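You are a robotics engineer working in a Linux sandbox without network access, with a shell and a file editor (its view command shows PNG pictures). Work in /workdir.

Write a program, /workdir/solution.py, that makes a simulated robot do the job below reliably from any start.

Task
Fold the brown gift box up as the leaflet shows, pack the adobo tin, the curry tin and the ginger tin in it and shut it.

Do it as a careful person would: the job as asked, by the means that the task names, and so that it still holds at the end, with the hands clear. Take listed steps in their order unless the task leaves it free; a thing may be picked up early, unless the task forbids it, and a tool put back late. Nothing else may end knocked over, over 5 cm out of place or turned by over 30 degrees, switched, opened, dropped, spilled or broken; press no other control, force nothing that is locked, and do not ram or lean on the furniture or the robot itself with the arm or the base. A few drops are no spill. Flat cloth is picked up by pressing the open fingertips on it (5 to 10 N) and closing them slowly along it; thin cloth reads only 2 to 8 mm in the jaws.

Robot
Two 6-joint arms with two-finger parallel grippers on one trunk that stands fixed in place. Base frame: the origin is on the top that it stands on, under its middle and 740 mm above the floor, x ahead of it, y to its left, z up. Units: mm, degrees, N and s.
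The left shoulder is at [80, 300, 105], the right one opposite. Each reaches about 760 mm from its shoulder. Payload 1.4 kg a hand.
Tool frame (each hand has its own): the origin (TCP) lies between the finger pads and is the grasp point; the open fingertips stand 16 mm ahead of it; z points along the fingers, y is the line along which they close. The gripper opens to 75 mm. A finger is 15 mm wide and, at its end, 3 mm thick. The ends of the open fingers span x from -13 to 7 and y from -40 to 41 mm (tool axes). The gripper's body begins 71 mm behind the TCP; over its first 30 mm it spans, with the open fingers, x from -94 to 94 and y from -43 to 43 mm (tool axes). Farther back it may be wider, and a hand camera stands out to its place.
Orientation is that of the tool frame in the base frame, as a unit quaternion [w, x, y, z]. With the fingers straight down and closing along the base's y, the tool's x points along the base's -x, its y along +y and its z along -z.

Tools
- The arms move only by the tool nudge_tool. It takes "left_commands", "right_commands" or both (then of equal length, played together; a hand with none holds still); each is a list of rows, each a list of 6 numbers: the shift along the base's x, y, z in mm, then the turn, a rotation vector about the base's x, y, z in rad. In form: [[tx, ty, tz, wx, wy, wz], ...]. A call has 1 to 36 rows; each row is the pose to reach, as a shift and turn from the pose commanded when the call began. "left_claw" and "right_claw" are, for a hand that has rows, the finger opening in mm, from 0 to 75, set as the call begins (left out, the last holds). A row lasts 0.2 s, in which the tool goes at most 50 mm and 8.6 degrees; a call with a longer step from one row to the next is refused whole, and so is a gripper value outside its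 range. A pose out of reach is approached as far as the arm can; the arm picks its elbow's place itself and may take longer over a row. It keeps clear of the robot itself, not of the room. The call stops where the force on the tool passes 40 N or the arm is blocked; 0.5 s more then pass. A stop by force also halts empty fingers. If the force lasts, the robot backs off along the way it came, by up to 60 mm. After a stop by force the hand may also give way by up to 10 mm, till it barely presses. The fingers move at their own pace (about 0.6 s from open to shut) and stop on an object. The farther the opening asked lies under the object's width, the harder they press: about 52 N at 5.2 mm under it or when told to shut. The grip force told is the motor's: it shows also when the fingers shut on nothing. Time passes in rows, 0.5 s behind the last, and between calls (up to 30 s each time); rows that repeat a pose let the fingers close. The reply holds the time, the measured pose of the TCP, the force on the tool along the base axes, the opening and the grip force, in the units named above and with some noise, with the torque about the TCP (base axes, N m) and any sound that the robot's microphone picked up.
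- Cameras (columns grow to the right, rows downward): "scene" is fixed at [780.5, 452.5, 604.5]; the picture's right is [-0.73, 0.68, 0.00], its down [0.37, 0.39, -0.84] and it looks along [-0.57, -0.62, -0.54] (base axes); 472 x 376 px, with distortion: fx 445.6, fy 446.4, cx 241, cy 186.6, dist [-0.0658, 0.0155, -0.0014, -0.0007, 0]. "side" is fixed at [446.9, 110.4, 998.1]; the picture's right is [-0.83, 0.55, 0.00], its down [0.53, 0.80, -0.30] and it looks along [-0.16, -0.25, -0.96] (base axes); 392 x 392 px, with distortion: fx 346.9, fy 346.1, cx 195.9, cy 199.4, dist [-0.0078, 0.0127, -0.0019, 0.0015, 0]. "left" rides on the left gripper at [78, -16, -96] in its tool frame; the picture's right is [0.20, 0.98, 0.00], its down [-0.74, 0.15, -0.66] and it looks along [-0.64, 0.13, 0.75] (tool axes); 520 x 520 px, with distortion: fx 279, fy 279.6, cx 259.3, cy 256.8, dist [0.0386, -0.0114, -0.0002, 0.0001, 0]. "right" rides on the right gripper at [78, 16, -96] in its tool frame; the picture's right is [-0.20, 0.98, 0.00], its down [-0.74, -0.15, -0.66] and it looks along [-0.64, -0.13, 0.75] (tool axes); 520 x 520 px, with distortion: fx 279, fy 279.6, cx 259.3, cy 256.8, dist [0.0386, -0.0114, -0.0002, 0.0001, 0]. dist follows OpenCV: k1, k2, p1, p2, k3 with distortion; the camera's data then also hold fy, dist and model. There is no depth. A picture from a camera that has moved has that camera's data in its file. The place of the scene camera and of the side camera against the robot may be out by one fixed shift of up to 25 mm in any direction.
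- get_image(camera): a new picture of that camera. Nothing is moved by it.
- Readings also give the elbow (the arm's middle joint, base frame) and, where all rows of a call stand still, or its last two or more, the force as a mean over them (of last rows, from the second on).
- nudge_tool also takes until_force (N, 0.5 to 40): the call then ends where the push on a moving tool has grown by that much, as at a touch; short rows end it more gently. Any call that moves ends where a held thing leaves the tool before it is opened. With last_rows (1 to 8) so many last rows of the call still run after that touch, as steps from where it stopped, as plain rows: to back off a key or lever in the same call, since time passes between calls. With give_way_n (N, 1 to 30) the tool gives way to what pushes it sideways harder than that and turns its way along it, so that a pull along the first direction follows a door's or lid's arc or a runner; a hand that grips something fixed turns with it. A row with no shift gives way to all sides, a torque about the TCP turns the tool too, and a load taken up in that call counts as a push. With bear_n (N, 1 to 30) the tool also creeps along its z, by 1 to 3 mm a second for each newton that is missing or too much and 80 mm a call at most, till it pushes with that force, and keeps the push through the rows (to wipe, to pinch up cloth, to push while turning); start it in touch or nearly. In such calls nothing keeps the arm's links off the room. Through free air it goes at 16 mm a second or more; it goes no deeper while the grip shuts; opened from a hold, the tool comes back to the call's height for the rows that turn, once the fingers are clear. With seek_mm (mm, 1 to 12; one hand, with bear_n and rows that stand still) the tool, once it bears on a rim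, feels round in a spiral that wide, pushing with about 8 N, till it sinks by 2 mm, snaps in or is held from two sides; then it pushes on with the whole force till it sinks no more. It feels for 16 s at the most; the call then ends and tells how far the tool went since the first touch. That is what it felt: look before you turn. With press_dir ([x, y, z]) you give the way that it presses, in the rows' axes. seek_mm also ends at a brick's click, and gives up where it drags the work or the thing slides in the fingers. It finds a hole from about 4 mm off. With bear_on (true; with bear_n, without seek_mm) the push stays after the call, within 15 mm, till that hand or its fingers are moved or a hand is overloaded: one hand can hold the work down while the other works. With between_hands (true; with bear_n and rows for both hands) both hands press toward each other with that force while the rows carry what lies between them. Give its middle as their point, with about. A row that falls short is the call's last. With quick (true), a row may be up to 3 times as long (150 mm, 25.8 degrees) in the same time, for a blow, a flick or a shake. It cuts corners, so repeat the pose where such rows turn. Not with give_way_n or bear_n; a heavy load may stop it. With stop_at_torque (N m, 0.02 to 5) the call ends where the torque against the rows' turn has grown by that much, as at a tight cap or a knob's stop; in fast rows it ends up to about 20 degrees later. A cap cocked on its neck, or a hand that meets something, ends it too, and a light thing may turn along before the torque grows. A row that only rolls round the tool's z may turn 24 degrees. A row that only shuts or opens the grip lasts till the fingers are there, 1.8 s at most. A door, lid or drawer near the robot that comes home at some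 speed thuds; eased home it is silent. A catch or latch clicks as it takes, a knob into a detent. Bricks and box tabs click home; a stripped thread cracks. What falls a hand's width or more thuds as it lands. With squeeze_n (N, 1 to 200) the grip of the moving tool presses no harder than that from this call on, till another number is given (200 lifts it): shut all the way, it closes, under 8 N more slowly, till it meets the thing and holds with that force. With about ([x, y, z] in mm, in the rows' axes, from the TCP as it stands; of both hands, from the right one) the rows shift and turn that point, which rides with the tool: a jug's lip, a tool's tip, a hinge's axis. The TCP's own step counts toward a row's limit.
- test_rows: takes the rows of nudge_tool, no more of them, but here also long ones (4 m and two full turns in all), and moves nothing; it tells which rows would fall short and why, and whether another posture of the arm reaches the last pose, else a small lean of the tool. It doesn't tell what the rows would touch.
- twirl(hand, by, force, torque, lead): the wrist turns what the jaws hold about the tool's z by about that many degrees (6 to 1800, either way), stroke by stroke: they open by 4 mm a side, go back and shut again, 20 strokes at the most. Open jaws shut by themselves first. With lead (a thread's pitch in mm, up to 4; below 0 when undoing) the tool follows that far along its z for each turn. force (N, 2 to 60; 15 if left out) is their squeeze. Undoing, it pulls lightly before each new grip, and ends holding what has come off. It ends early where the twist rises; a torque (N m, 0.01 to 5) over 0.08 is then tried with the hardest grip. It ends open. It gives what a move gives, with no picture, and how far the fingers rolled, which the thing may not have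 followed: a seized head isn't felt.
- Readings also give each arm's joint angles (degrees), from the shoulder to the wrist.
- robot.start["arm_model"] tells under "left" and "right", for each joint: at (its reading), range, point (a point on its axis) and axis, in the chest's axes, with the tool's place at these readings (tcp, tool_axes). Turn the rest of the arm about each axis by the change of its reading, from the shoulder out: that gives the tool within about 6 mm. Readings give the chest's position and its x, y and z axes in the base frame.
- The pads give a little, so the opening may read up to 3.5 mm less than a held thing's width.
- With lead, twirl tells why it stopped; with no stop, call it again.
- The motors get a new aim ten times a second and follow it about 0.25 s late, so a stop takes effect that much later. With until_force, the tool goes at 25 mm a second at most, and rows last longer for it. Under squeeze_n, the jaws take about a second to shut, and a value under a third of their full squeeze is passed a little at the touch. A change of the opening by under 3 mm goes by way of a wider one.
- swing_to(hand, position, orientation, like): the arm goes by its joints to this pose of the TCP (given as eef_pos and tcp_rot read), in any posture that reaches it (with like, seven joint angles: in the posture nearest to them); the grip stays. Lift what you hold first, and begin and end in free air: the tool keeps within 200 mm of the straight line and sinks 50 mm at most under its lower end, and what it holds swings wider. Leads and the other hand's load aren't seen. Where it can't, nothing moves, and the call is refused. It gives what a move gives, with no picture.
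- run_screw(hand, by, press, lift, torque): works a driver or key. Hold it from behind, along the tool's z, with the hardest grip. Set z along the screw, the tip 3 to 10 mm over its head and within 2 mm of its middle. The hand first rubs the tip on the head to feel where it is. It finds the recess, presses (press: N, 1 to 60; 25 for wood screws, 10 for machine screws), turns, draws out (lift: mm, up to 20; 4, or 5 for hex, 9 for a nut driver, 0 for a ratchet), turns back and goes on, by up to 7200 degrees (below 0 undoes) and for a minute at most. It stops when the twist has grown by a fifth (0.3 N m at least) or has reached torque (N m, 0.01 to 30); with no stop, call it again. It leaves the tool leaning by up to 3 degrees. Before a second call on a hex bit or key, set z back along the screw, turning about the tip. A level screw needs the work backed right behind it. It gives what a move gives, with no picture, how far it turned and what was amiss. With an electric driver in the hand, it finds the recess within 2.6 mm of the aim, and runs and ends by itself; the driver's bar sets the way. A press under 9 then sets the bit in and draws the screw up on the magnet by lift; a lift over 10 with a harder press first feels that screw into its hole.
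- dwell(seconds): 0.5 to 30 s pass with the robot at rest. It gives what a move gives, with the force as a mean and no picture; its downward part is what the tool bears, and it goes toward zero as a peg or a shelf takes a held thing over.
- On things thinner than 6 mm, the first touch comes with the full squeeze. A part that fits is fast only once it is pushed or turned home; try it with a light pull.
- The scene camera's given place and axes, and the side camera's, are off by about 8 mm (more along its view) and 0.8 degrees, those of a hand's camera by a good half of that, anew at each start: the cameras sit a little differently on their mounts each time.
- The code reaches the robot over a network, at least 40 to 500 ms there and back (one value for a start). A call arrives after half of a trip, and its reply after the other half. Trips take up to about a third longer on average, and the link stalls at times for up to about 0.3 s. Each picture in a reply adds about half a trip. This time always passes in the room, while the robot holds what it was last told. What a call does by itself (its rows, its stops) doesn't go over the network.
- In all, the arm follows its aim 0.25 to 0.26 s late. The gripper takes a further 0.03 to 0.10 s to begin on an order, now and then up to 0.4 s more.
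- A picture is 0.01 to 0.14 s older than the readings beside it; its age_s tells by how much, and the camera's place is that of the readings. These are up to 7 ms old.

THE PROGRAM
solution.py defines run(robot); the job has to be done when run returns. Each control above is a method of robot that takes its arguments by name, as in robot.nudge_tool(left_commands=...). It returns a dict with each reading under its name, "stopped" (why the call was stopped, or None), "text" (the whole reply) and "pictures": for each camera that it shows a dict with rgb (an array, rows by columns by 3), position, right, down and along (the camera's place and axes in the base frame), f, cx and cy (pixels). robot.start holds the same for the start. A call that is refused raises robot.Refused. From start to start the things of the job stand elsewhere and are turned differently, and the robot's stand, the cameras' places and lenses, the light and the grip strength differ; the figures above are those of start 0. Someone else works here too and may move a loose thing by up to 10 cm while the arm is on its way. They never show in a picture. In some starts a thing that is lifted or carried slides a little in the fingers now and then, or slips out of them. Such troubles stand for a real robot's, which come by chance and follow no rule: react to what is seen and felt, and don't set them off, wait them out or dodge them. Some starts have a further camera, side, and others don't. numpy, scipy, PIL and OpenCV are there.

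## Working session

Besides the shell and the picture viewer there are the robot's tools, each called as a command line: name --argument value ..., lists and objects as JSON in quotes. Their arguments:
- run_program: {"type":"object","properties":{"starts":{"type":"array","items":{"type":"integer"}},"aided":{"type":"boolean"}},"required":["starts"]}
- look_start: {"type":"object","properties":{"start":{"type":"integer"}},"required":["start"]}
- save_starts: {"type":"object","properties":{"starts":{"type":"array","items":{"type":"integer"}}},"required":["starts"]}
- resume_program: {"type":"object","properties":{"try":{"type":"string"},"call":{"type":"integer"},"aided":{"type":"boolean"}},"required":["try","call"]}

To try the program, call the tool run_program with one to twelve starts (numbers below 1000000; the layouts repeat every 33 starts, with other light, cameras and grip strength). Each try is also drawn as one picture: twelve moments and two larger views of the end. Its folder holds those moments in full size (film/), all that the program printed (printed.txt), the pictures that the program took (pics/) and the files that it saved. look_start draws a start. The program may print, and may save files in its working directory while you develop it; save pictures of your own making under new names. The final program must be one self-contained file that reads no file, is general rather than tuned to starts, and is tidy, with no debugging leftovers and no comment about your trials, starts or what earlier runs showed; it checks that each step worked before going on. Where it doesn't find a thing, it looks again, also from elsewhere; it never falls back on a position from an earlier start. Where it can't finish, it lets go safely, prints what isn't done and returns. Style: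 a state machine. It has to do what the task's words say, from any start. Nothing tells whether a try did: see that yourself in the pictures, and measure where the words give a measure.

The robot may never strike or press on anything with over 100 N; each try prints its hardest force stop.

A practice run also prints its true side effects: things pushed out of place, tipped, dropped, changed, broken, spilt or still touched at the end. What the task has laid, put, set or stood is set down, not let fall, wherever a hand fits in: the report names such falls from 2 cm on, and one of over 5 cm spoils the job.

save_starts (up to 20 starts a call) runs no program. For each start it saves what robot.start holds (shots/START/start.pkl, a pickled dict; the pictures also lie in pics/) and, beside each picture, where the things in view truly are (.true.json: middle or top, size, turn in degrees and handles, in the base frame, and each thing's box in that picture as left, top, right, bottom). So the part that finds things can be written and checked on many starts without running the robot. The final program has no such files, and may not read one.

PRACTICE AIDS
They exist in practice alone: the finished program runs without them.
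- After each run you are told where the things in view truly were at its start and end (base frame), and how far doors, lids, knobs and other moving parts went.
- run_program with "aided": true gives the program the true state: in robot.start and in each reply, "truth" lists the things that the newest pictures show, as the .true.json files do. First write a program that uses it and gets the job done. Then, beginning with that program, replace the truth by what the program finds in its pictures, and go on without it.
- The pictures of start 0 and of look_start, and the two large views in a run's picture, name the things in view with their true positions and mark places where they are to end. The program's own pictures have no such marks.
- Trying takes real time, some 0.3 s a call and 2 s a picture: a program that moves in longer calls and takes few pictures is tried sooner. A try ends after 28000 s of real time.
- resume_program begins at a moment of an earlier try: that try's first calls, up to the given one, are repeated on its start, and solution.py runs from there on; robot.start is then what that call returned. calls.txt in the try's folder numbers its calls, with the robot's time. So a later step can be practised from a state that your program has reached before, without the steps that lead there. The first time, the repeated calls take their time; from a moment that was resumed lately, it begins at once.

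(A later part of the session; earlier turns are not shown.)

```bash
cd /workdir && cp -r src bak/src_2100 && wc -l src/*.py
```

```text
   151 src/a_geometry.py
   155 src/b_arm.py
   125 src/c_box.py
   465 src/d_world.py
   245 src/e_body.py
   251 src/f_aims.py
   256 src/g_worker.py
   637 src/h_job.py
  2285 total
```

```bash
cd /workdir && cat src/h_job.py
```

```text
# ------------------------------------------------------------------------------------------------------------ the job

class Job(Worker):
    """The state machine.  Each state is a method that does one step, checks it and names the next state."""
    PATIENCE = 14
    LOOKOUTS = [(hand, np.array([x, -SIDE[hand] * y, 0.0])) for x, y in ((300, 150), (280, 560), (460, 300)) for hand in HANDS]

    def __init__(self, robot):
        super().__init__(robot)
        self.state, self.setbacks, self.album = "survey", 0, list(self.views.values())
        self.calibrated, self.creased, self.built, self.packed, self.load, self.shut = [], False, [], {}, None, False
        self.ear_side, self.camera_side, self.packer, self.cramped = 0, 1, "left", False

    # ---- stations

    def ear_hand(self):
        """The hand and the side of the front ear that is nearest to the table's edge."""
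        lead = self.frame("right").axes[:, 1] @ self.edge.outward
        self.ear_side = -1 if lead < 0.17 - 0.12 * self.ear_side else 1
        return NAME_OF[-self.ear_side], self.ear_side

    def ear_station(self):
        hand, side = self.ear_hand()
        needs = [Need(hand, aims_of(TAKE_EAR, LIFT_EAR), side)]
        return self.station(self.world.pose, needs, (0, 220, 0), (EAR_SPOT * [1, side, 1], 0, 0), jut=40)

    def regrip_station(self, hand, side):
        needs = [Need(hand, aims_of(LIFT_EAR, take_raised_ear(50)), side)]
        return self.station((*self.world.pose[:2], 90 + self.edge.heading), needs, (190, 200, 30))

    def bend_station(self, hand, side):
        work = [*aims_of(take_raised_ear(80)[-1:], BEND_FRONT), BEND_FRONT[-1].aims[-1].backed(45).shifted(30 * UP)]
        needs = [Need(hand, work, side), Need(self.near, aims_of(take_wall(30, *TURNING_GRIP, self.camera_side)))]
        return self.station(self.world.pose, needs, (120, 160, 25), stay=True)

    def turn_plan(self):
        """The camera's side, the place for turning the blank end for end and the angle to turn it by."""
        plans = []
        yaw = self.world.pose[2]
        ahead = (self.mirrored((0, 0, 288))[2] + self.edge.heading - yaw) % 360
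        for camera in (1, -1):
            for angle in (ahead, ahead - 360):
                place, room = self.station((*self.mirrored((310, -170, 0))[:2], yaw), [Need(self.near, [wall_aim(*TURNING_GRIP, camera)])],
                                           (90, 220, 0), sweep=np.linspace(0, angle, 7))
                plans.append((room - abs(angle) / 40, camera, place, angle))
        return max(plans, key=lambda plan: plan[0])

    def lid_station(self):
        needs = [Need(self.near, [wall_aim(*TURNING_GRIP, self.camera_side)]),
                 Need(self.far, aims_of(TAKE_FLAT_LID, raise_lid(0), crease_back(lid_aim(92))))]
        wish = self.mirrored((355, -205, 288)) + [0, 0, self.edge.heading]
        return self.station(wish, needs, (60, 200, 20), (WING_SPOT * [1, SIDE[self.far], 1], 28, 70), jut=15)

    def side_gestures(self, hand):
        inward, backward, lean = (38, 0, 15) if hand == self.far else (20, 12, 25)
        return sweep_ears(inward, backward, self.world.angle(hand + " back ear")), lift_side(lean)

    def side_station(self, hand):
        hold, wish = (HOLD_FRONT, (305, -255, 268)) if hand == self.far else (SIDE_GRIP, (375, -165, 245))
        work = aims_of(*self.side_gestures(hand), CREASE_EARS, ROLL_SIDE, PRESS_SIDE, NUDGE_BACK if hand == self.far else [])
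        return self.station(self.mirrored(wish), [Need(OTHER[hand], [hold]), Need(hand, work[::2])], jut=5)

    def packing_station(self):
        needs = [Need(self.far, [SIDE_GRIP]), Need(self.packer, [aim for spot in TIN_SPOTS for aim in put_tin(*spot)[::2]])]
        both, room = self.station(self.mirrored((350, -150, 256)), needs + self.wing_needs())
        return (both, room) if room > 16 else self.station(self.mirrored((310, -150, 268)), needs, stay=True)

    def slant(self, hand):
        return 45 if hand == self.far else 60

    def wing_needs(self):
        return [Need(hand, [*aims_of(take_wing(-5, self.slant(hand))), *(wing_aim(wing, -5, self.slant(hand)) for wing in (70, 98))])
                for hand in HANDS]

    def wing_station(self):
        return self.station(self.mirrored((360, -150, 252)), [*self.wing_needs(), Need(self.far, [SIDE_GRIP])], stay=True)

    def tuck_station(self):
        needs = [*(Need(hand, [wing_aim(98, 45, self.slant(hand)), wing_aim(90, 45, self.slant(hand)).backed(48)]) for hand in HANDS),
                 Need(self.near, aims_of(STEADY[1:])), Need(self.far, aims_of(lower_lid(45, 3)[:3], take_flap(70), tuck_flap())[::2])]
        return self.station(self.mirrored((360, -140, 268)), needs, jut=-3)

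    # ---- looking

    def find_blank(self):
        self.world.expect_pose((280, 0, 90), 20, 0.02)
        self.world.expect_pose(self.world.search(self.album, np.array([290, 0, 180]), (170, 450, 180)), 25, 0.02)
        return max(self.world.correct(view) or 0 for view in sorted(self.album, key=lambda view: view.camera in HANDS)) > 0.55

    def find_surroundings(self):
        """Finds the table's edge, the tins and the board that they stand on in a row; gives whether all were found."""
        views = [self.world.orient(view) for view in self.album]
        self.edge = TableEdge.find(views, self.world.box())
        for name in TINS:
            for choice in ([view for view in views if view.camera in self.fixed], views):
                place = find_tin(choice, name, np.array([200, 150, 0]), 620, 4, edge=self.edge)
                if place is not None:
                    self.tins[name] = place
                    break
        if len(self.tins) < len(TINS) or not self.edge:
            return False
        places = np.array(list(self.tins.values()))[:, :2]
        along = np.linalg.svd(places - places.mean(0))[2][0]
        self.board = Frame((*places.mean(0), math.degrees(math.atan2(along[1], along[0]))))
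        return True

    def look_round(self, found):
        """Adds pictures from more and more places to the album until a search succeeds in them."""
        for hand, spot in self.LOOKOUTS:
            if found():
                return
            self.album += [self.view_of(hand, spot), *map(self.body.picture, self.fixed)]
            self.park(hand)
        if not found():
            raise Trouble("the blank, a tin or the table's edge is not in sight")

    def floor_under(self, place):
        if self.is_inside(place):
            return CARD
        return BOARD_HEIGHT if (abs(self.board.inside(place)[:2]) < (50, 140)).all() else 0

    def is_inside(self, place):
        return len(self.built) == 2 and (abs(Frame(self.world.pose).inside(place)[:2]) < (52, 84)).all()

    def spot_tin(self, views, name, centre, reach):
        """Where the views show a tin within reach of a centre, on the board, on the table or in the box; else None."""
        views = [self.world.orient(view) for view in views]
        rough = find_tin(views, name, centre, reach, 2 + reach // 200, CARD, self.edge)
        return rough if rough is None else find_tin(views, name, rough, 20, 1.5, self.floor_under(rough))

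    def seek_tin(self, name, centre):
        """Looks for a tin with the fixed cameras, then with a hand, round where it should be, in the box and all over."""
        place = self.spot_tin(map(self.body.picture, self.fixed), name, centre, 600)
        for hand, spot in [(self.packer, centre), (self.packer, self.world.box().centre), *self.LOOKOUTS]:
            if place is not None:
                return place
            place = self.spot_tin([self.view_of(hand, spot)], name, spot, 300)
            if hand != self.packer:
                self.park(hand)
        raise Trouble(f"the {name} is not in sight")

    def calibrate(self, hand):
        """Measures an arm's true geometry from pictures of the flat blank."""
        views = [self.views[hand]]
        for _ in range(7):
            self.inspect(hand, np.r_[self.world.at[hand + " arm"], self.world.at[hand]], 50)
            views.append(self.views[hand])
        self.world.sight_fingertips(views)
        self.park(hand)
        self.album += views[1:]
        self.calibrated.append(hand)

    def lid_lean(self):
        return self.world.angle("back") + self.world.angle("lid") - 90

    def present(self, *names):
        return {name: self.world.angle(name) for name in names}

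    def is_rolled(self, hand):
        """Whether the inner wall of a hand's side has been rolled over before."""
        return self.world.angle(hand + " top") + self.world.angle(hand + " inner") > 60

    def confirm(self, name, least):
        if self.world.angle(name) < least:
            raise Trouble(f"the crease '{name}' stands at only {self.world.angle(name):.0f} degrees")

    # ---- states

    def survey(self):
        """Finds the things, chooses the side to work on and measures the arms."""
        if not self.calibrated:
            self.look_round(self.find_blank)
            self.look_round(self.find_surroundings)
            self.packer = "left" if self.board.origin[1] > 0 else "right"
            middle = (self.world.pose[1] + self.board.origin[1]) / 2
            self.near = self.packer if abs(middle) > 270 else OTHER[self.packer]
            self.far, self.camera_side = OTHER[self.near], SIDE[self.near]
        for hand in (self.near, self.far):
            if hand not in self.calibrated:
                self.calibrate(hand)
        self.look(*self.fixed)
        self.look_round(self.find_surroundings)
        return "drag_to_edge"

    def drag_to_edge(self):
        """Slides the blank until a front ear hangs over the table's edge, where a finger fits under it."""
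        for _ in range(7):
            station, _ = self.ear_station()
            way = (station - self.world.pose) * [1, 1, 0]
            if -20 < way @ self.edge.outward < 7 and norm(way) < 40:
                return "lift_ear"
            self.drag(way - 5 * unit(way))
        raise Trouble("the blank does not slide to the table's edge")

    def drag_plan(self, way):
        """The hand and the spot on the base for dragging the blank, and as much of the way as that hand can go."""
        plans = []
        for hand in HANDS:
            for spot in DRAG_SPOTS:
                shares = np.array([0, 0.35, 0.7, 1])
                rooms = np.min(self.rooms(self.world.pose + np.outer(shares, way), [Need(hand, [spot, spot.shifted(45 * UP)], 1)]), axis=0)
                plans += [(min(*rooms[:i + 1], 20) + 15 * shares[i] - norm(spot.tip) / 30, hand, spot, shares[i]) for i in (1, 2, 3)]
        _, hand, spot, share = max(plans, key=lambda plan: plan[0])
        return hand, Frame(self.world.pose).place(spot), way * share

    def drag(self, way):
        before, (hand, spot, way) = self.world.pose, self.drag_plan(way)
        self.park(OTHER[hand])
        self.travel(hand, spot.shifted(45 * UP), 75)
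        self.locate(spread=3, rocking=0.02)
        if norm(self.world.pose - before) > 15:
            return
        pull = spot.pushing(14 * (0.7 * unit(way) - UP))
        self.body.move(hand, spot.shifted(8 * UP), hold=0)
        self.body.move(hand, spot.pushing(-14 * UP), mm=6)
        self.body.move(hand, pull, pull.shifted(way), mm=15)
        self.body.relax(hand)
        self.body.move(hand, self.body.aim(hand).shifted(60 * UP))
        self.world.expect_pose(before + 0.8 * way, 20)
        self.locate(hand, spread=6 + 0.15 * norm(way), rocking=0.02)

    def lift_ear(self):
        """Takes the overhanging ear, folds it up and pulls the blank back onto the table by it."""
        hand, side = self.ear_hand()
        ear = NAME_OF[side] + " front ear"
        self.park(OTHER[hand])
        self.take(hand, TAKE_EAR, "the ear", side=side)
        self.perform(hand, LIFT_EAR, side)
        self.world.expect_angles({ear: 88}, 5)
        self.carry(hand, self.regrip_station(hand, side)[0])
        self.release(hand, 50, 50)
        self.locate(hand, spread=12, creases={ear: 50})
        self.confirm(ear, 25)
        return "bend_front"

    def bend_front(self):
        """Folds the front wall up by its raised ear."""
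        side = max(NAME_OF, key=lambda side: self.world.angle(NAME_OF[side] + " front ear"))
        hand, ear = NAME_OF[-side], NAME_OF[side] + " front ear"
        self.park(OTHER[hand])
        self.take(hand, take_raised_ear(self.world.angle(ear)), "the ear", side=side)
        self.carry(hand, self.bend_station(hand, side)[0])
        self.perform(hand, BEND_FRONT, side)
        self.release(hand, 30, 45, 30 * UP)
        self.locate(hand, spread=12, creases={"front": 31, ear: 49})
        self.confirm("front", 18)
        return "turn_round"

    def hold_front(self, u, skew, camera):
        self.take(self.near, take_wall(self.world.angle("front"), u, skew, camera), "the front wall")
        self.world.expect_angles({"front": 88}, 3)

    def turn_round(self):
        """Turns the blank by its front wall, so that the lid lies away from the robot with a wing over the table's edge."""
        _, self.camera_side, place, angle = self.turn_plan()
        self.park(self.far)
        self.hold_front(*TURNING_GRIP, self.camera_side)
        if abs(angle) > 30:
            self.carry(self.near, place)
            self.carry(self.near, *(place + [0, 0, part] for part in np.linspace(0, angle, 11)[1:]), moment=0.1 * np.sign(angle))
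        self.carry(self.near, self.lid_station()[0])
        self.seat(self.near, 8)
        self.locate(self.far, spread=12, rocking=1)
        return "raise_back"

    def raise_back(self):
        """Folds the back wall up by the lid."""
        back = self.world.angle("back")
        self.take(self.far, TAKE_FLAT_LID if back < 20 else take_raised_lid(back, self.world.angle("lid")), "the lid")
        self.perform(self.far, raise_lid(back))
        self.release(self.near, 60, 85)
        self.world.expect_angles({"lid": 0}, 5)
        self.locate(self.near, spread=10, rocking=1, creases={"back": 92, "front": 50})
        self.confirm("back", 70)
        return "crease_back"

    def crease_back(self):
        """Bends the back wall far over for a while, so that it stays upright afterwards."""
        self.park(self.near)
        self.perform(self.far, crease_back(self.frame(self.far).local(self.body.pose(self.far))))
        self.release(self.far, 60, 100)
        self.world.expect_angles({"lid": 0, "left wing": 0, "right wing": 0}, 4)
        self.locate(*HANDS, spread=6, creases={"back": 85, "front": 48, "left back ear": -20, "right back ear": -20})
        self.confirm("back", 75)
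        self.creased = True
        return "fold_ears"

    def side_hand(self):
        """The hand whose side of the box is the next to build."""
        return self.near if self.built else self.far

    def hold_side(self):
        self.take(self.far, TAKE_SIDE, "the side wall", 5, 14)

    def present_side(self, hand):
        """The other hand takes the box, if it hasn't got it, and holds it down where this one can build its side."""
< truncated lines 299-361 >
...hand + " outer": 55, hand + " top": 48, hand + " inner": 65}, 8)
        self.sink_tabs(hand)
        self.world.expect_angles({f"{hand} {panel}": 90 for panel in ("front ear", "back ear", "top", "inner")}, 1.5)
        self.world.expect_angles({hand + " outer": 90, "front": 86, "back": 86}, 3)
        self.release(OTHER[hand])
        self.locate(hand, creases={hand + " outer": 90})
        self.confirm(hand + " outer", 80)
        self.built.append(hand)
        return "fetch_tin" if len(self.built) == 2 else "fold_ears"

    def shift_box(self, station):
        if norm((station - self.world.pose) * [1, 1, 3]) > 25:
            self.park(self.near)
            self.hold_side()
            self.carry(self.far, station)
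            self.seat(self.far, 3)
            self.release(self.far, 35)
            self.locate(self.far, spread=10)

    def tin_grip(self, place, axes):
        """A grip on a tin with the lean of these axes, from the direction that leaves most room."""
        turned = turn_about(2, np.arange(0, 360, 10.0)) @ axes
        grips = Aim(place + 3.5 * UP - turned @ TIN_GRIP, turned)
        planner, rooms = self.planner(self.packer, board=False), []
        for lift in (0, 70):
            joints, room = self.body.arms[self.packer].solve(grips.shifted(lift * UP))
            shape = self.body.balls(self.packer, joints, 75)
            rooms += [room, trunk_clearance(shape), 2 * planner.fixed_clearance(shape) + 25, 2 * planner.box.gap_to(shape.part(MOVING)) + 15]
        best = (np.minimum(rooms, 40).min(0) + 0.1 * np.minimum(rooms, 60).mean(0)).argmax()
        return Aim(grips.place[best], turned[best])

    def free_spot(self):
        """The farthest of the tins' usual spots in the box that is free, else the freest place."""
        spots = np.vstack([TIN_SPOTS, [(f, u) for f in (-3, 12, 22) for u in range(-60, 49, 9)]])
        taken = np.array([(0, 999), *self.packed.values()])
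        distances = norm(spots[:, None] + (0, TIN_SLIDE) - taken).min(1)
        return spots[np.minimum(distances, 53).argmax()]

    def note_tin(self, name, place):
        self.tins.pop(name, None)
        if self.is_inside(place):
            self.packed[name] = self.frame(self.packer).inside(place)[:2]
        else:
            self.tins[name] = place

    def reach_tin(self, name, place, axes):
        """Lowers the open hand round a tin, with a look at each height; gives whether it has stayed, and where it is."""
        hand, grip = self.packer, self.tin_grip(place, axes)
        self.travel(hand, grip.shifted(70 * UP), 75)
        for lower in (30, 0, None):
            seen = self.spot_tin([self.body.picture(hand)], name, place, 150)
            if seen is None and lower is None:
                break
            if seen is None or norm(seen - place) > 12:
                self.body.move(hand, grip.shifted(70 * UP))
                return False, seen
            grip, place = grip.shifted(seen - place), seen
            self.body.move(hand, grip.shifted((lower or 0) * UP), mm=12)
        return True, place

    def fetch_tin(self):
        """Picks up the next tin that isn't in the box."""
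        hand, name = self.packer, next(name for name in TINS if name not in self.packed)
        if not self.packed:
            self.shift_box(self.packing_station()[0])
        self.park(OTHER[hand])
        axes = self.frame(hand).place(put_tin(*self.free_spot())[-1]).axes
        place = self.tins.pop(name, None)
        for _ in range(5):
            if place is None:
                place = self.seek_tin(name, self.body.pose(hand).tip * [1, 1, 0])
            if self.is_inside(place):
                self.note_tin(name, place)
                return self.next_step()
            reached, place = self.reach_tin(name, place, axes)
            if reached:
                self.body.grip(hand, 0, squeeze_n=30, hold=4)
                self.check_grip(hand, "the " + name, *TIN_GAPS)
                self.load = name
                self.body.move(hand, self.body.aim(hand).shifted(45 * UP), mm=15)
                return "stow_tin"
        raise Trouble(f"the {name} does not stay in its place")

    def stow_tin(self):
        """Sets the held tin down in the box, and looks whether it stands there."""
        hand, name, way = self.packer, self.load, put_tin(*self.free_spot())
        self.approach(hand, [Stroke(way)], load=28)
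        self.check_grip(hand, "the " + name, *TIN_GAPS)
        self.perform(hand, [Stroke(way[1:], mm=12)])
        self.body.relax(hand)
        self.body.grip(hand, 59, squeeze_n=200)
        self.load = None
        self.perform(hand, [Stroke([way[-1].shifted(22 * UP), *way[2:0:-1]])])
        views = [self.body.picture(hand)]
        self.perform(hand, [Stroke(way[:1])])
        self.locate(spread=3)
        place = self.spot_tin(views, name, self.frame(hand).place(way[-1]).tip, 60)
        self.note_tin(name, self.seek_tin(name, self.world.box().centre) if place is None else place)
        return self.next_step()

    def both(self, aims, poses, claw=None):
        """Takes each hand through its aims, in step, while the box goes through these poses."""
        paths = {hand: self.body.line(hand, [Frame(pose, SIDE[hand]).place(aim) for aim, pose in zip(aims[hand], poses)], 40, 8)
                 for hand in HANDS}
        self.body.play(paths, dict.fromkeys(HANDS, claw))

    def leave_wing(self, hand):
        """Lets a wing come to rest on the side wall, and draws the fingers off it."""
        frame, aim = self.frame(hand), self.body.aim(hand)
        crease, direction = frame.point(on_lid(45, 0, 92)), SIDE[hand] * frame.axes @ rising(45)
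        self.body.move(hand, aim.turned(turn(8 * direction), crease).pushing(), mm=6)
        self.release(hand, 26, 48)

    def take_wings(self):
        """Both hands take a wing each; gives the wings' angles as they are held."""
        wings = {hand: max(0, self.world.angle(hand + " wing")) for hand in HANDS}
        takes = {hand: take_wing(self.lid_lean(), self.slant(hand), wings[hand]) for hand in HANDS}
        for hand in HANDS:
            self.approach(hand, takes[hand])
        for hand in HANDS:
            self.perform(hand, takes[hand][1:2])
        self.both({hand: takes[hand][2].aims * 4 for hand in HANDS}, [self.world.pose] * 4, 0)
        for hand in HANDS:
            self.check_grip(hand, "a wing")
        self.holders = list(HANDS)
        return {hand: max(22, wing) for hand, wing in wings.items()}

    def fold_wings(self):
        """Folds both wings at once, and lowers the lid by them until the side walls keep them in."""
        if self.lid_lean() < 12:
            self.shift_box(self.wing_station()[0])
        self.locate(*HANDS, spread=2, creases=self.present("lid", "left wing", "right wing"))
        wings, lean = self.take_wings(), self.lid_lean()
        start, end, upright = self.world.pose, self.tuck_station()[0], min(lean, 0)
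        steps = np.linspace(0, 1, 16)[1:]
        self.both({hand: [wing_aim(wings[hand] + (98 - wings[hand]) * share, lean + (upright - lean) * min(1, 3 * share), self.slant(hand))
                          for share in steps] for hand in HANDS}, [start] * len(steps))
        lids = upright + (45 - upright) * steps
        self.both({hand: [wing_aim(98, lid, self.slant(hand), push=1.5) for lid in lids] for hand in HANDS},
                  start + np.outer(ramp(lids, 10, 45), end - start))
        self.body.move(self.near, self.body.aim(self.near).pushing(-3 * UP))
        self.world.expect_angles({"left wing": 92, "right wing": 92, "lid": 45}, 4)
        self.world.expect_angles({"back": 88}, 2)
        self.world.expect_pose(end, 8)
        self.leave_wing(self.far)
        self.locate(spread=8, rocking=1)
        return "press_lid"

    def press_lid(self):
        """Presses the lid down and looks where it comes to rest: that creases it, or shuts the box once the flap is tucked in."""
        tucked = self.world.angle("flap") > 78
        gesture = lower_lid(min(self.lid_lean(), 84), 8 if tucked else 3)
        self.approach(self.far, gesture)
        self.perform(self.far, gesture[:2])
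        if self.near in self.holders:
            self.leave_wing(self.near)
            self.park(self.near)
        self.perform(self.far, gesture[2:])
        self.world.expect_angles({"back": 90, "left wing": 89, "right wing": 89}, 1.5)
        self.locate(self.far, self.near, spread=12, creases={"lid": 91 if tucked else 66, "flap": 87 if tucked else self.world.angle("flap")})
        self.confirm("lid", 84 if tucked else 55)
        self.shut = tucked and self.world.angle("flap") > 78
        return "finish" if self.shut else "tuck"

    def tuck(self):
        """One hand steadies the box while the other bends the flap and lowers it in behind the front wall."""
        flap = self.world.angle("flap")
        self.do(self.near, STEADY)
        self.holders.append(self.near)
        if abs(self.frame(self.near).inside(self.body.pose(self.near).tip)[2] - 67) > 9:
            raise Trouble("the steadying hand has missed the side wall's top")
        self.take(self.far, take_flap(self.lid_lean(), flap), "the flap")
        self.perform(self.far, tuck_flap(flap))
        self.holders.clear()
        self.body.relax(self.near)
        self.body.move(self.near, self.body.aim(self.near).shifted(self.frame(self.near).axes @ (0, 35, 70)))
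        self.locate(self.far, spread=5, creases={"lid": 70, "flap": 95})
        self.confirm("flap", 78)
        return "press_lid"

    def finish(self):
        for hand in HANDS:
            self.park(hand)
        return None

    def next_step(self):
        """The state that follows from what is done and from how the box stands."""
        angle = self.world.angle
        if len(self.calibrated) < 2 or not self.edge:
            return "survey"
        if not self.creased and angle("front") < 18:
            return "bend_front" if max(angle("left front ear"), angle("right front ear")) > 25 else "drag_to_edge"
        if not self.creased:
            return "turn_round"
        if len(self.built) < 2:
            ears = min(angle(f"{self.side_hand()} {end} ear") for end in ("front", "back"))
            return "roll_side" if ears > 82 or self.is_rolled(self.side_hand()) else "fold_ears"
        if len(self.packed) < len(TINS):
            return "stow_tin" if self.load else "fetch_tin"
        if self.lid_lean() < 30 or min(angle("left wing"), angle("right wing")) < 75:
            return "fold_wings"
        return "finish" if self.shut else "press_lid" if angle("flap") > 78 or self.lid_lean() < 55 else "tuck"

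    def shapes(self):
        """Crease angles that the box may have come to in the present stage of the work."""
        if not self.creased:
            return [{"back": back, "front": min(50, self.world.angle("front"))} for back in (0, 30, 55, 80)]
        if len(self.built) < 2:
            names = [f"{self.side_hand()} {panel}" for panel in ("outer", "top", "inner")]
            return [dict(zip(names, angles)) for angles in ((0, 0, 0), (35, 0, 0), (55, 48, 65), (90, 90, 90))]
        return [{"lid": lid, "left wing": wing, "right wing": wing} for lid, wing in ((0, 0), (0, 50), (25, 55), (40, 89), (66, 89), (91, 89))]

    def recover(self):
        """After a setback: lets go of the box, looks at all its loose creases and goes on from what they show."""
        if not TIN_GAPS[0] < self.body.gap(self.packer) < TIN_GAPS[1]:
            self.load = None
        free = [hand for hand in (self.near, self.far) if not (self.load and hand == self.packer)]
        self.let_go(free)
        if self.calibrated:
            fast = tuple(f"{hand} {panel}" for hand in self.built for panel in ("front ear", "back ear", "outer", "inner"))
            self.world.track([self.body.picture(camera) for camera in self.fixed], 15, 0.3, self.shapes())
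            self.locate(*free, spread=8, creases=self.present(*(name for name in NAMES[1:] if not name.endswith(("top", *fast)))))
        movable = self.world.angle("front") > 18 and self.lid_lean() < 12 and not self.load
        return "fetch_box" if self.cramped and movable else self.next_step()

    def fetch_box(self):
        """Slides the box toward where both hands can work on it, by whichever grip can get it farthest."""
        now, grips = self.world.pose, [(SIDE[hand], TAKE_SIDE, 5, 14) for hand in self.built]
        if len(self.built) < 2:
            grips += [(1, take_wall(self.world.angle("front"), u, -0.4 * u, camera), 0.8, 5) for u in (-55, 0, 55) for camera in (1, -1)]
        home = self.mirrored((320, -190, 268) + self.random.normal(size=3) * (15, 20, 4))
        home, _ = self.station((*home[:2], home[2] if self.creased else now[2]), [], (60, 100, 10))
        poses, plans = now + np.outer([0, 0.35, 0.7, 1], home - now), []
        for hand in HANDS:
            for side, gesture, *gaps in grips:
                taking = np.min(self.rooms(poses[:1], [Need(hand, aims_of(gesture), side)]))
                rooms = np.min(self.rooms(poses, [Need(hand, gesture[-1].aims, side)]), axis=0)
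                plans += [(min(taking, *rooms[:i + 1], 20) + 5 * i, hand, side, gesture, gaps, poses[i]) for i in (1, 2, 3)]
        _, hand, side, gesture, gaps, station = max(plans, key=lambda plan: plan[0])
        self.park(OTHER[hand])
        self.take(hand, gesture, "the box", *gaps, side=side)
        self.carry(hand, station)
        self.seat(hand, 3)
        self.release(hand)
        self.locate(hand, spread=12, creases=self.present("front"))
        return self.next_step()

    def give_up(self):
        """Sets down what is held, takes the hands clear and says what isn't done."""
        undone = {"folding the box up": len(self.built) < 2, **{"packing the " + name: name not in self.packed for name in TINS},
                  "shutting the box": not self.shut}
        print("Not done:", ", ".join(step for step, left in undone.items() if left) or "taking the hands clear")
        with contextlib.suppress(Trouble):
            if self.load:
                aim = self.body.aim(self.packer)
                self.body.move(self.packer, aim.shifted((12 - aim.tip[2]) * UP), mm=8)
                self.holders.append(self.packer)
        with contextlib.suppress(Trouble):
            self.let_go(HANDS)
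        for hand in HANDS:
            with contextlib.suppress(Trouble):
                self.park(hand)
        return None

    def step(self):
        try:
            self.state = getattr(self, self.state)()
        except Trouble as trouble:
            print(f"{self.state}: {trouble}")
            self.setbacks, self.cramped = self.setbacks + 1, isinstance(trouble, Cramped)
            self.state = "recover" if self.setbacks < self.PATIENCE else "give_up"


def run(robot):
    job = Job(robot)
    while job.state:
        job.step()
```

```bash
cd /workdir && sed -n 296,364p src/h_job.py
```

```text
    def present_side(self, hand):
        """The other hand takes the box, if it hasn't got it, and holds it down where this one can build its side."""
        if OTHER[hand] in self.holders:
            return
        self.park(hand)
        if self.built:
            self.hold_side()
        else:
            self.hold_front(60, -28, -1)
        self.carry(OTHER[hand], self.side_station(hand)[0])
        self.seat(OTHER[hand], 12)
        self.locate(hand, spread=10, rocking=0.6, creases=self.present(hand + " back ear"))

    def fold_ears(self):
        """Folds both ears of a side far in, so that they stay square to their walls."""
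        hand = self.side_hand()
        ears = (hand + " front ear", hand + " back ear")
        self.present_side(hand)
        self.do(hand, self.side_gestures(hand)[0])
        self.perform(hand, CREASE_EARS)
        self.locate(hand, spread=3, creases={"back": 82, **dict.fromkeys(ears, 95)})
        for ear in ears:
            self.confirm(ear, 82)
        return "roll_side"

    def raise_side(self, hand):
        """The holding hand tips the box, which lifts the side wall's free end so that the other gets under it."""
        holder, lift = OTHER[hand], self.side_gestures(hand)[1]
        self.approach(hand, lift)
        frame, held = self.frame(hand), self.body.aim(holder)
        self.body.move(holder, held.turned(turn(9 * SIDE[hand] * frame.axes[:, 0]), frame.point((0, -103, 0))).pushing())
        self.perform(hand, lift[1:2])
        self.body.play({hand: self.body.line(hand, [frame.place(lift[2].aims[0])], 10), holder: self.body.line(holder, [held.pushing(), held], 10)})
        self.perform(hand, lift[3:])

    def sink_tabs(self, hand):
        """Pinches the doubled wall, which brings its tabs over their slots, and slides down it until they click."""
        clicks = self.body.clicks
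        for gap, height, squeeze in [(24, 36, 8), *((28, 27, squeeze) for squeeze in (8, 8, 6, 11, 8, 6, 11))]:
            self.body.grip(hand, gap, hold=0, squeeze_n=200)
            self.perform(hand, pinch_side(height))
            if 5 < self.body.gap(hand) < 11:
                self.body.grip(hand, 0, hold=3, squeeze_n=squeeze)
                self.perform(hand, SINK_SIDE)
            self.body.relax(hand)
            if self.body.clicks > clicks:
                break
        self.check_grip(hand, "the doubled side wall", 5, 11)
        self.body.grip(hand, 30, squeeze_n=200)
        self.perform(hand, PRESS_SIDE)
        if self.body.clicks == clicks:
            raise Trouble("the side wall's tabs have not clicked")

    def roll_side(self):
        """Raises the outer wall, rolls the inner wall over the ears and presses its tabs home."""
        hand = self.side_hand()
        self.present_side(hand)
        if not self.built:
            self.do(hand, NUDGE_BACK)
        if self.is_rolled(hand):
            self.do(hand, RESUME_ROLL)
        else:
            self.raise_side(hand)
            self.perform(hand, ROLL_SIDE)
        self.world.expect_angles({hand + " outer": 55, hand + " top": 48, hand + " inner": 65}, 8)
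        self.sink_tabs(hand)
        self.world.expect_angles({f"{hand} {panel}": 90 for panel in ("front ear", "back ear", "top", "inner")}, 1.5)
        self.world.expect_angles({hand + " outer": 90, "front": 86, "back": 86}, 3)
```

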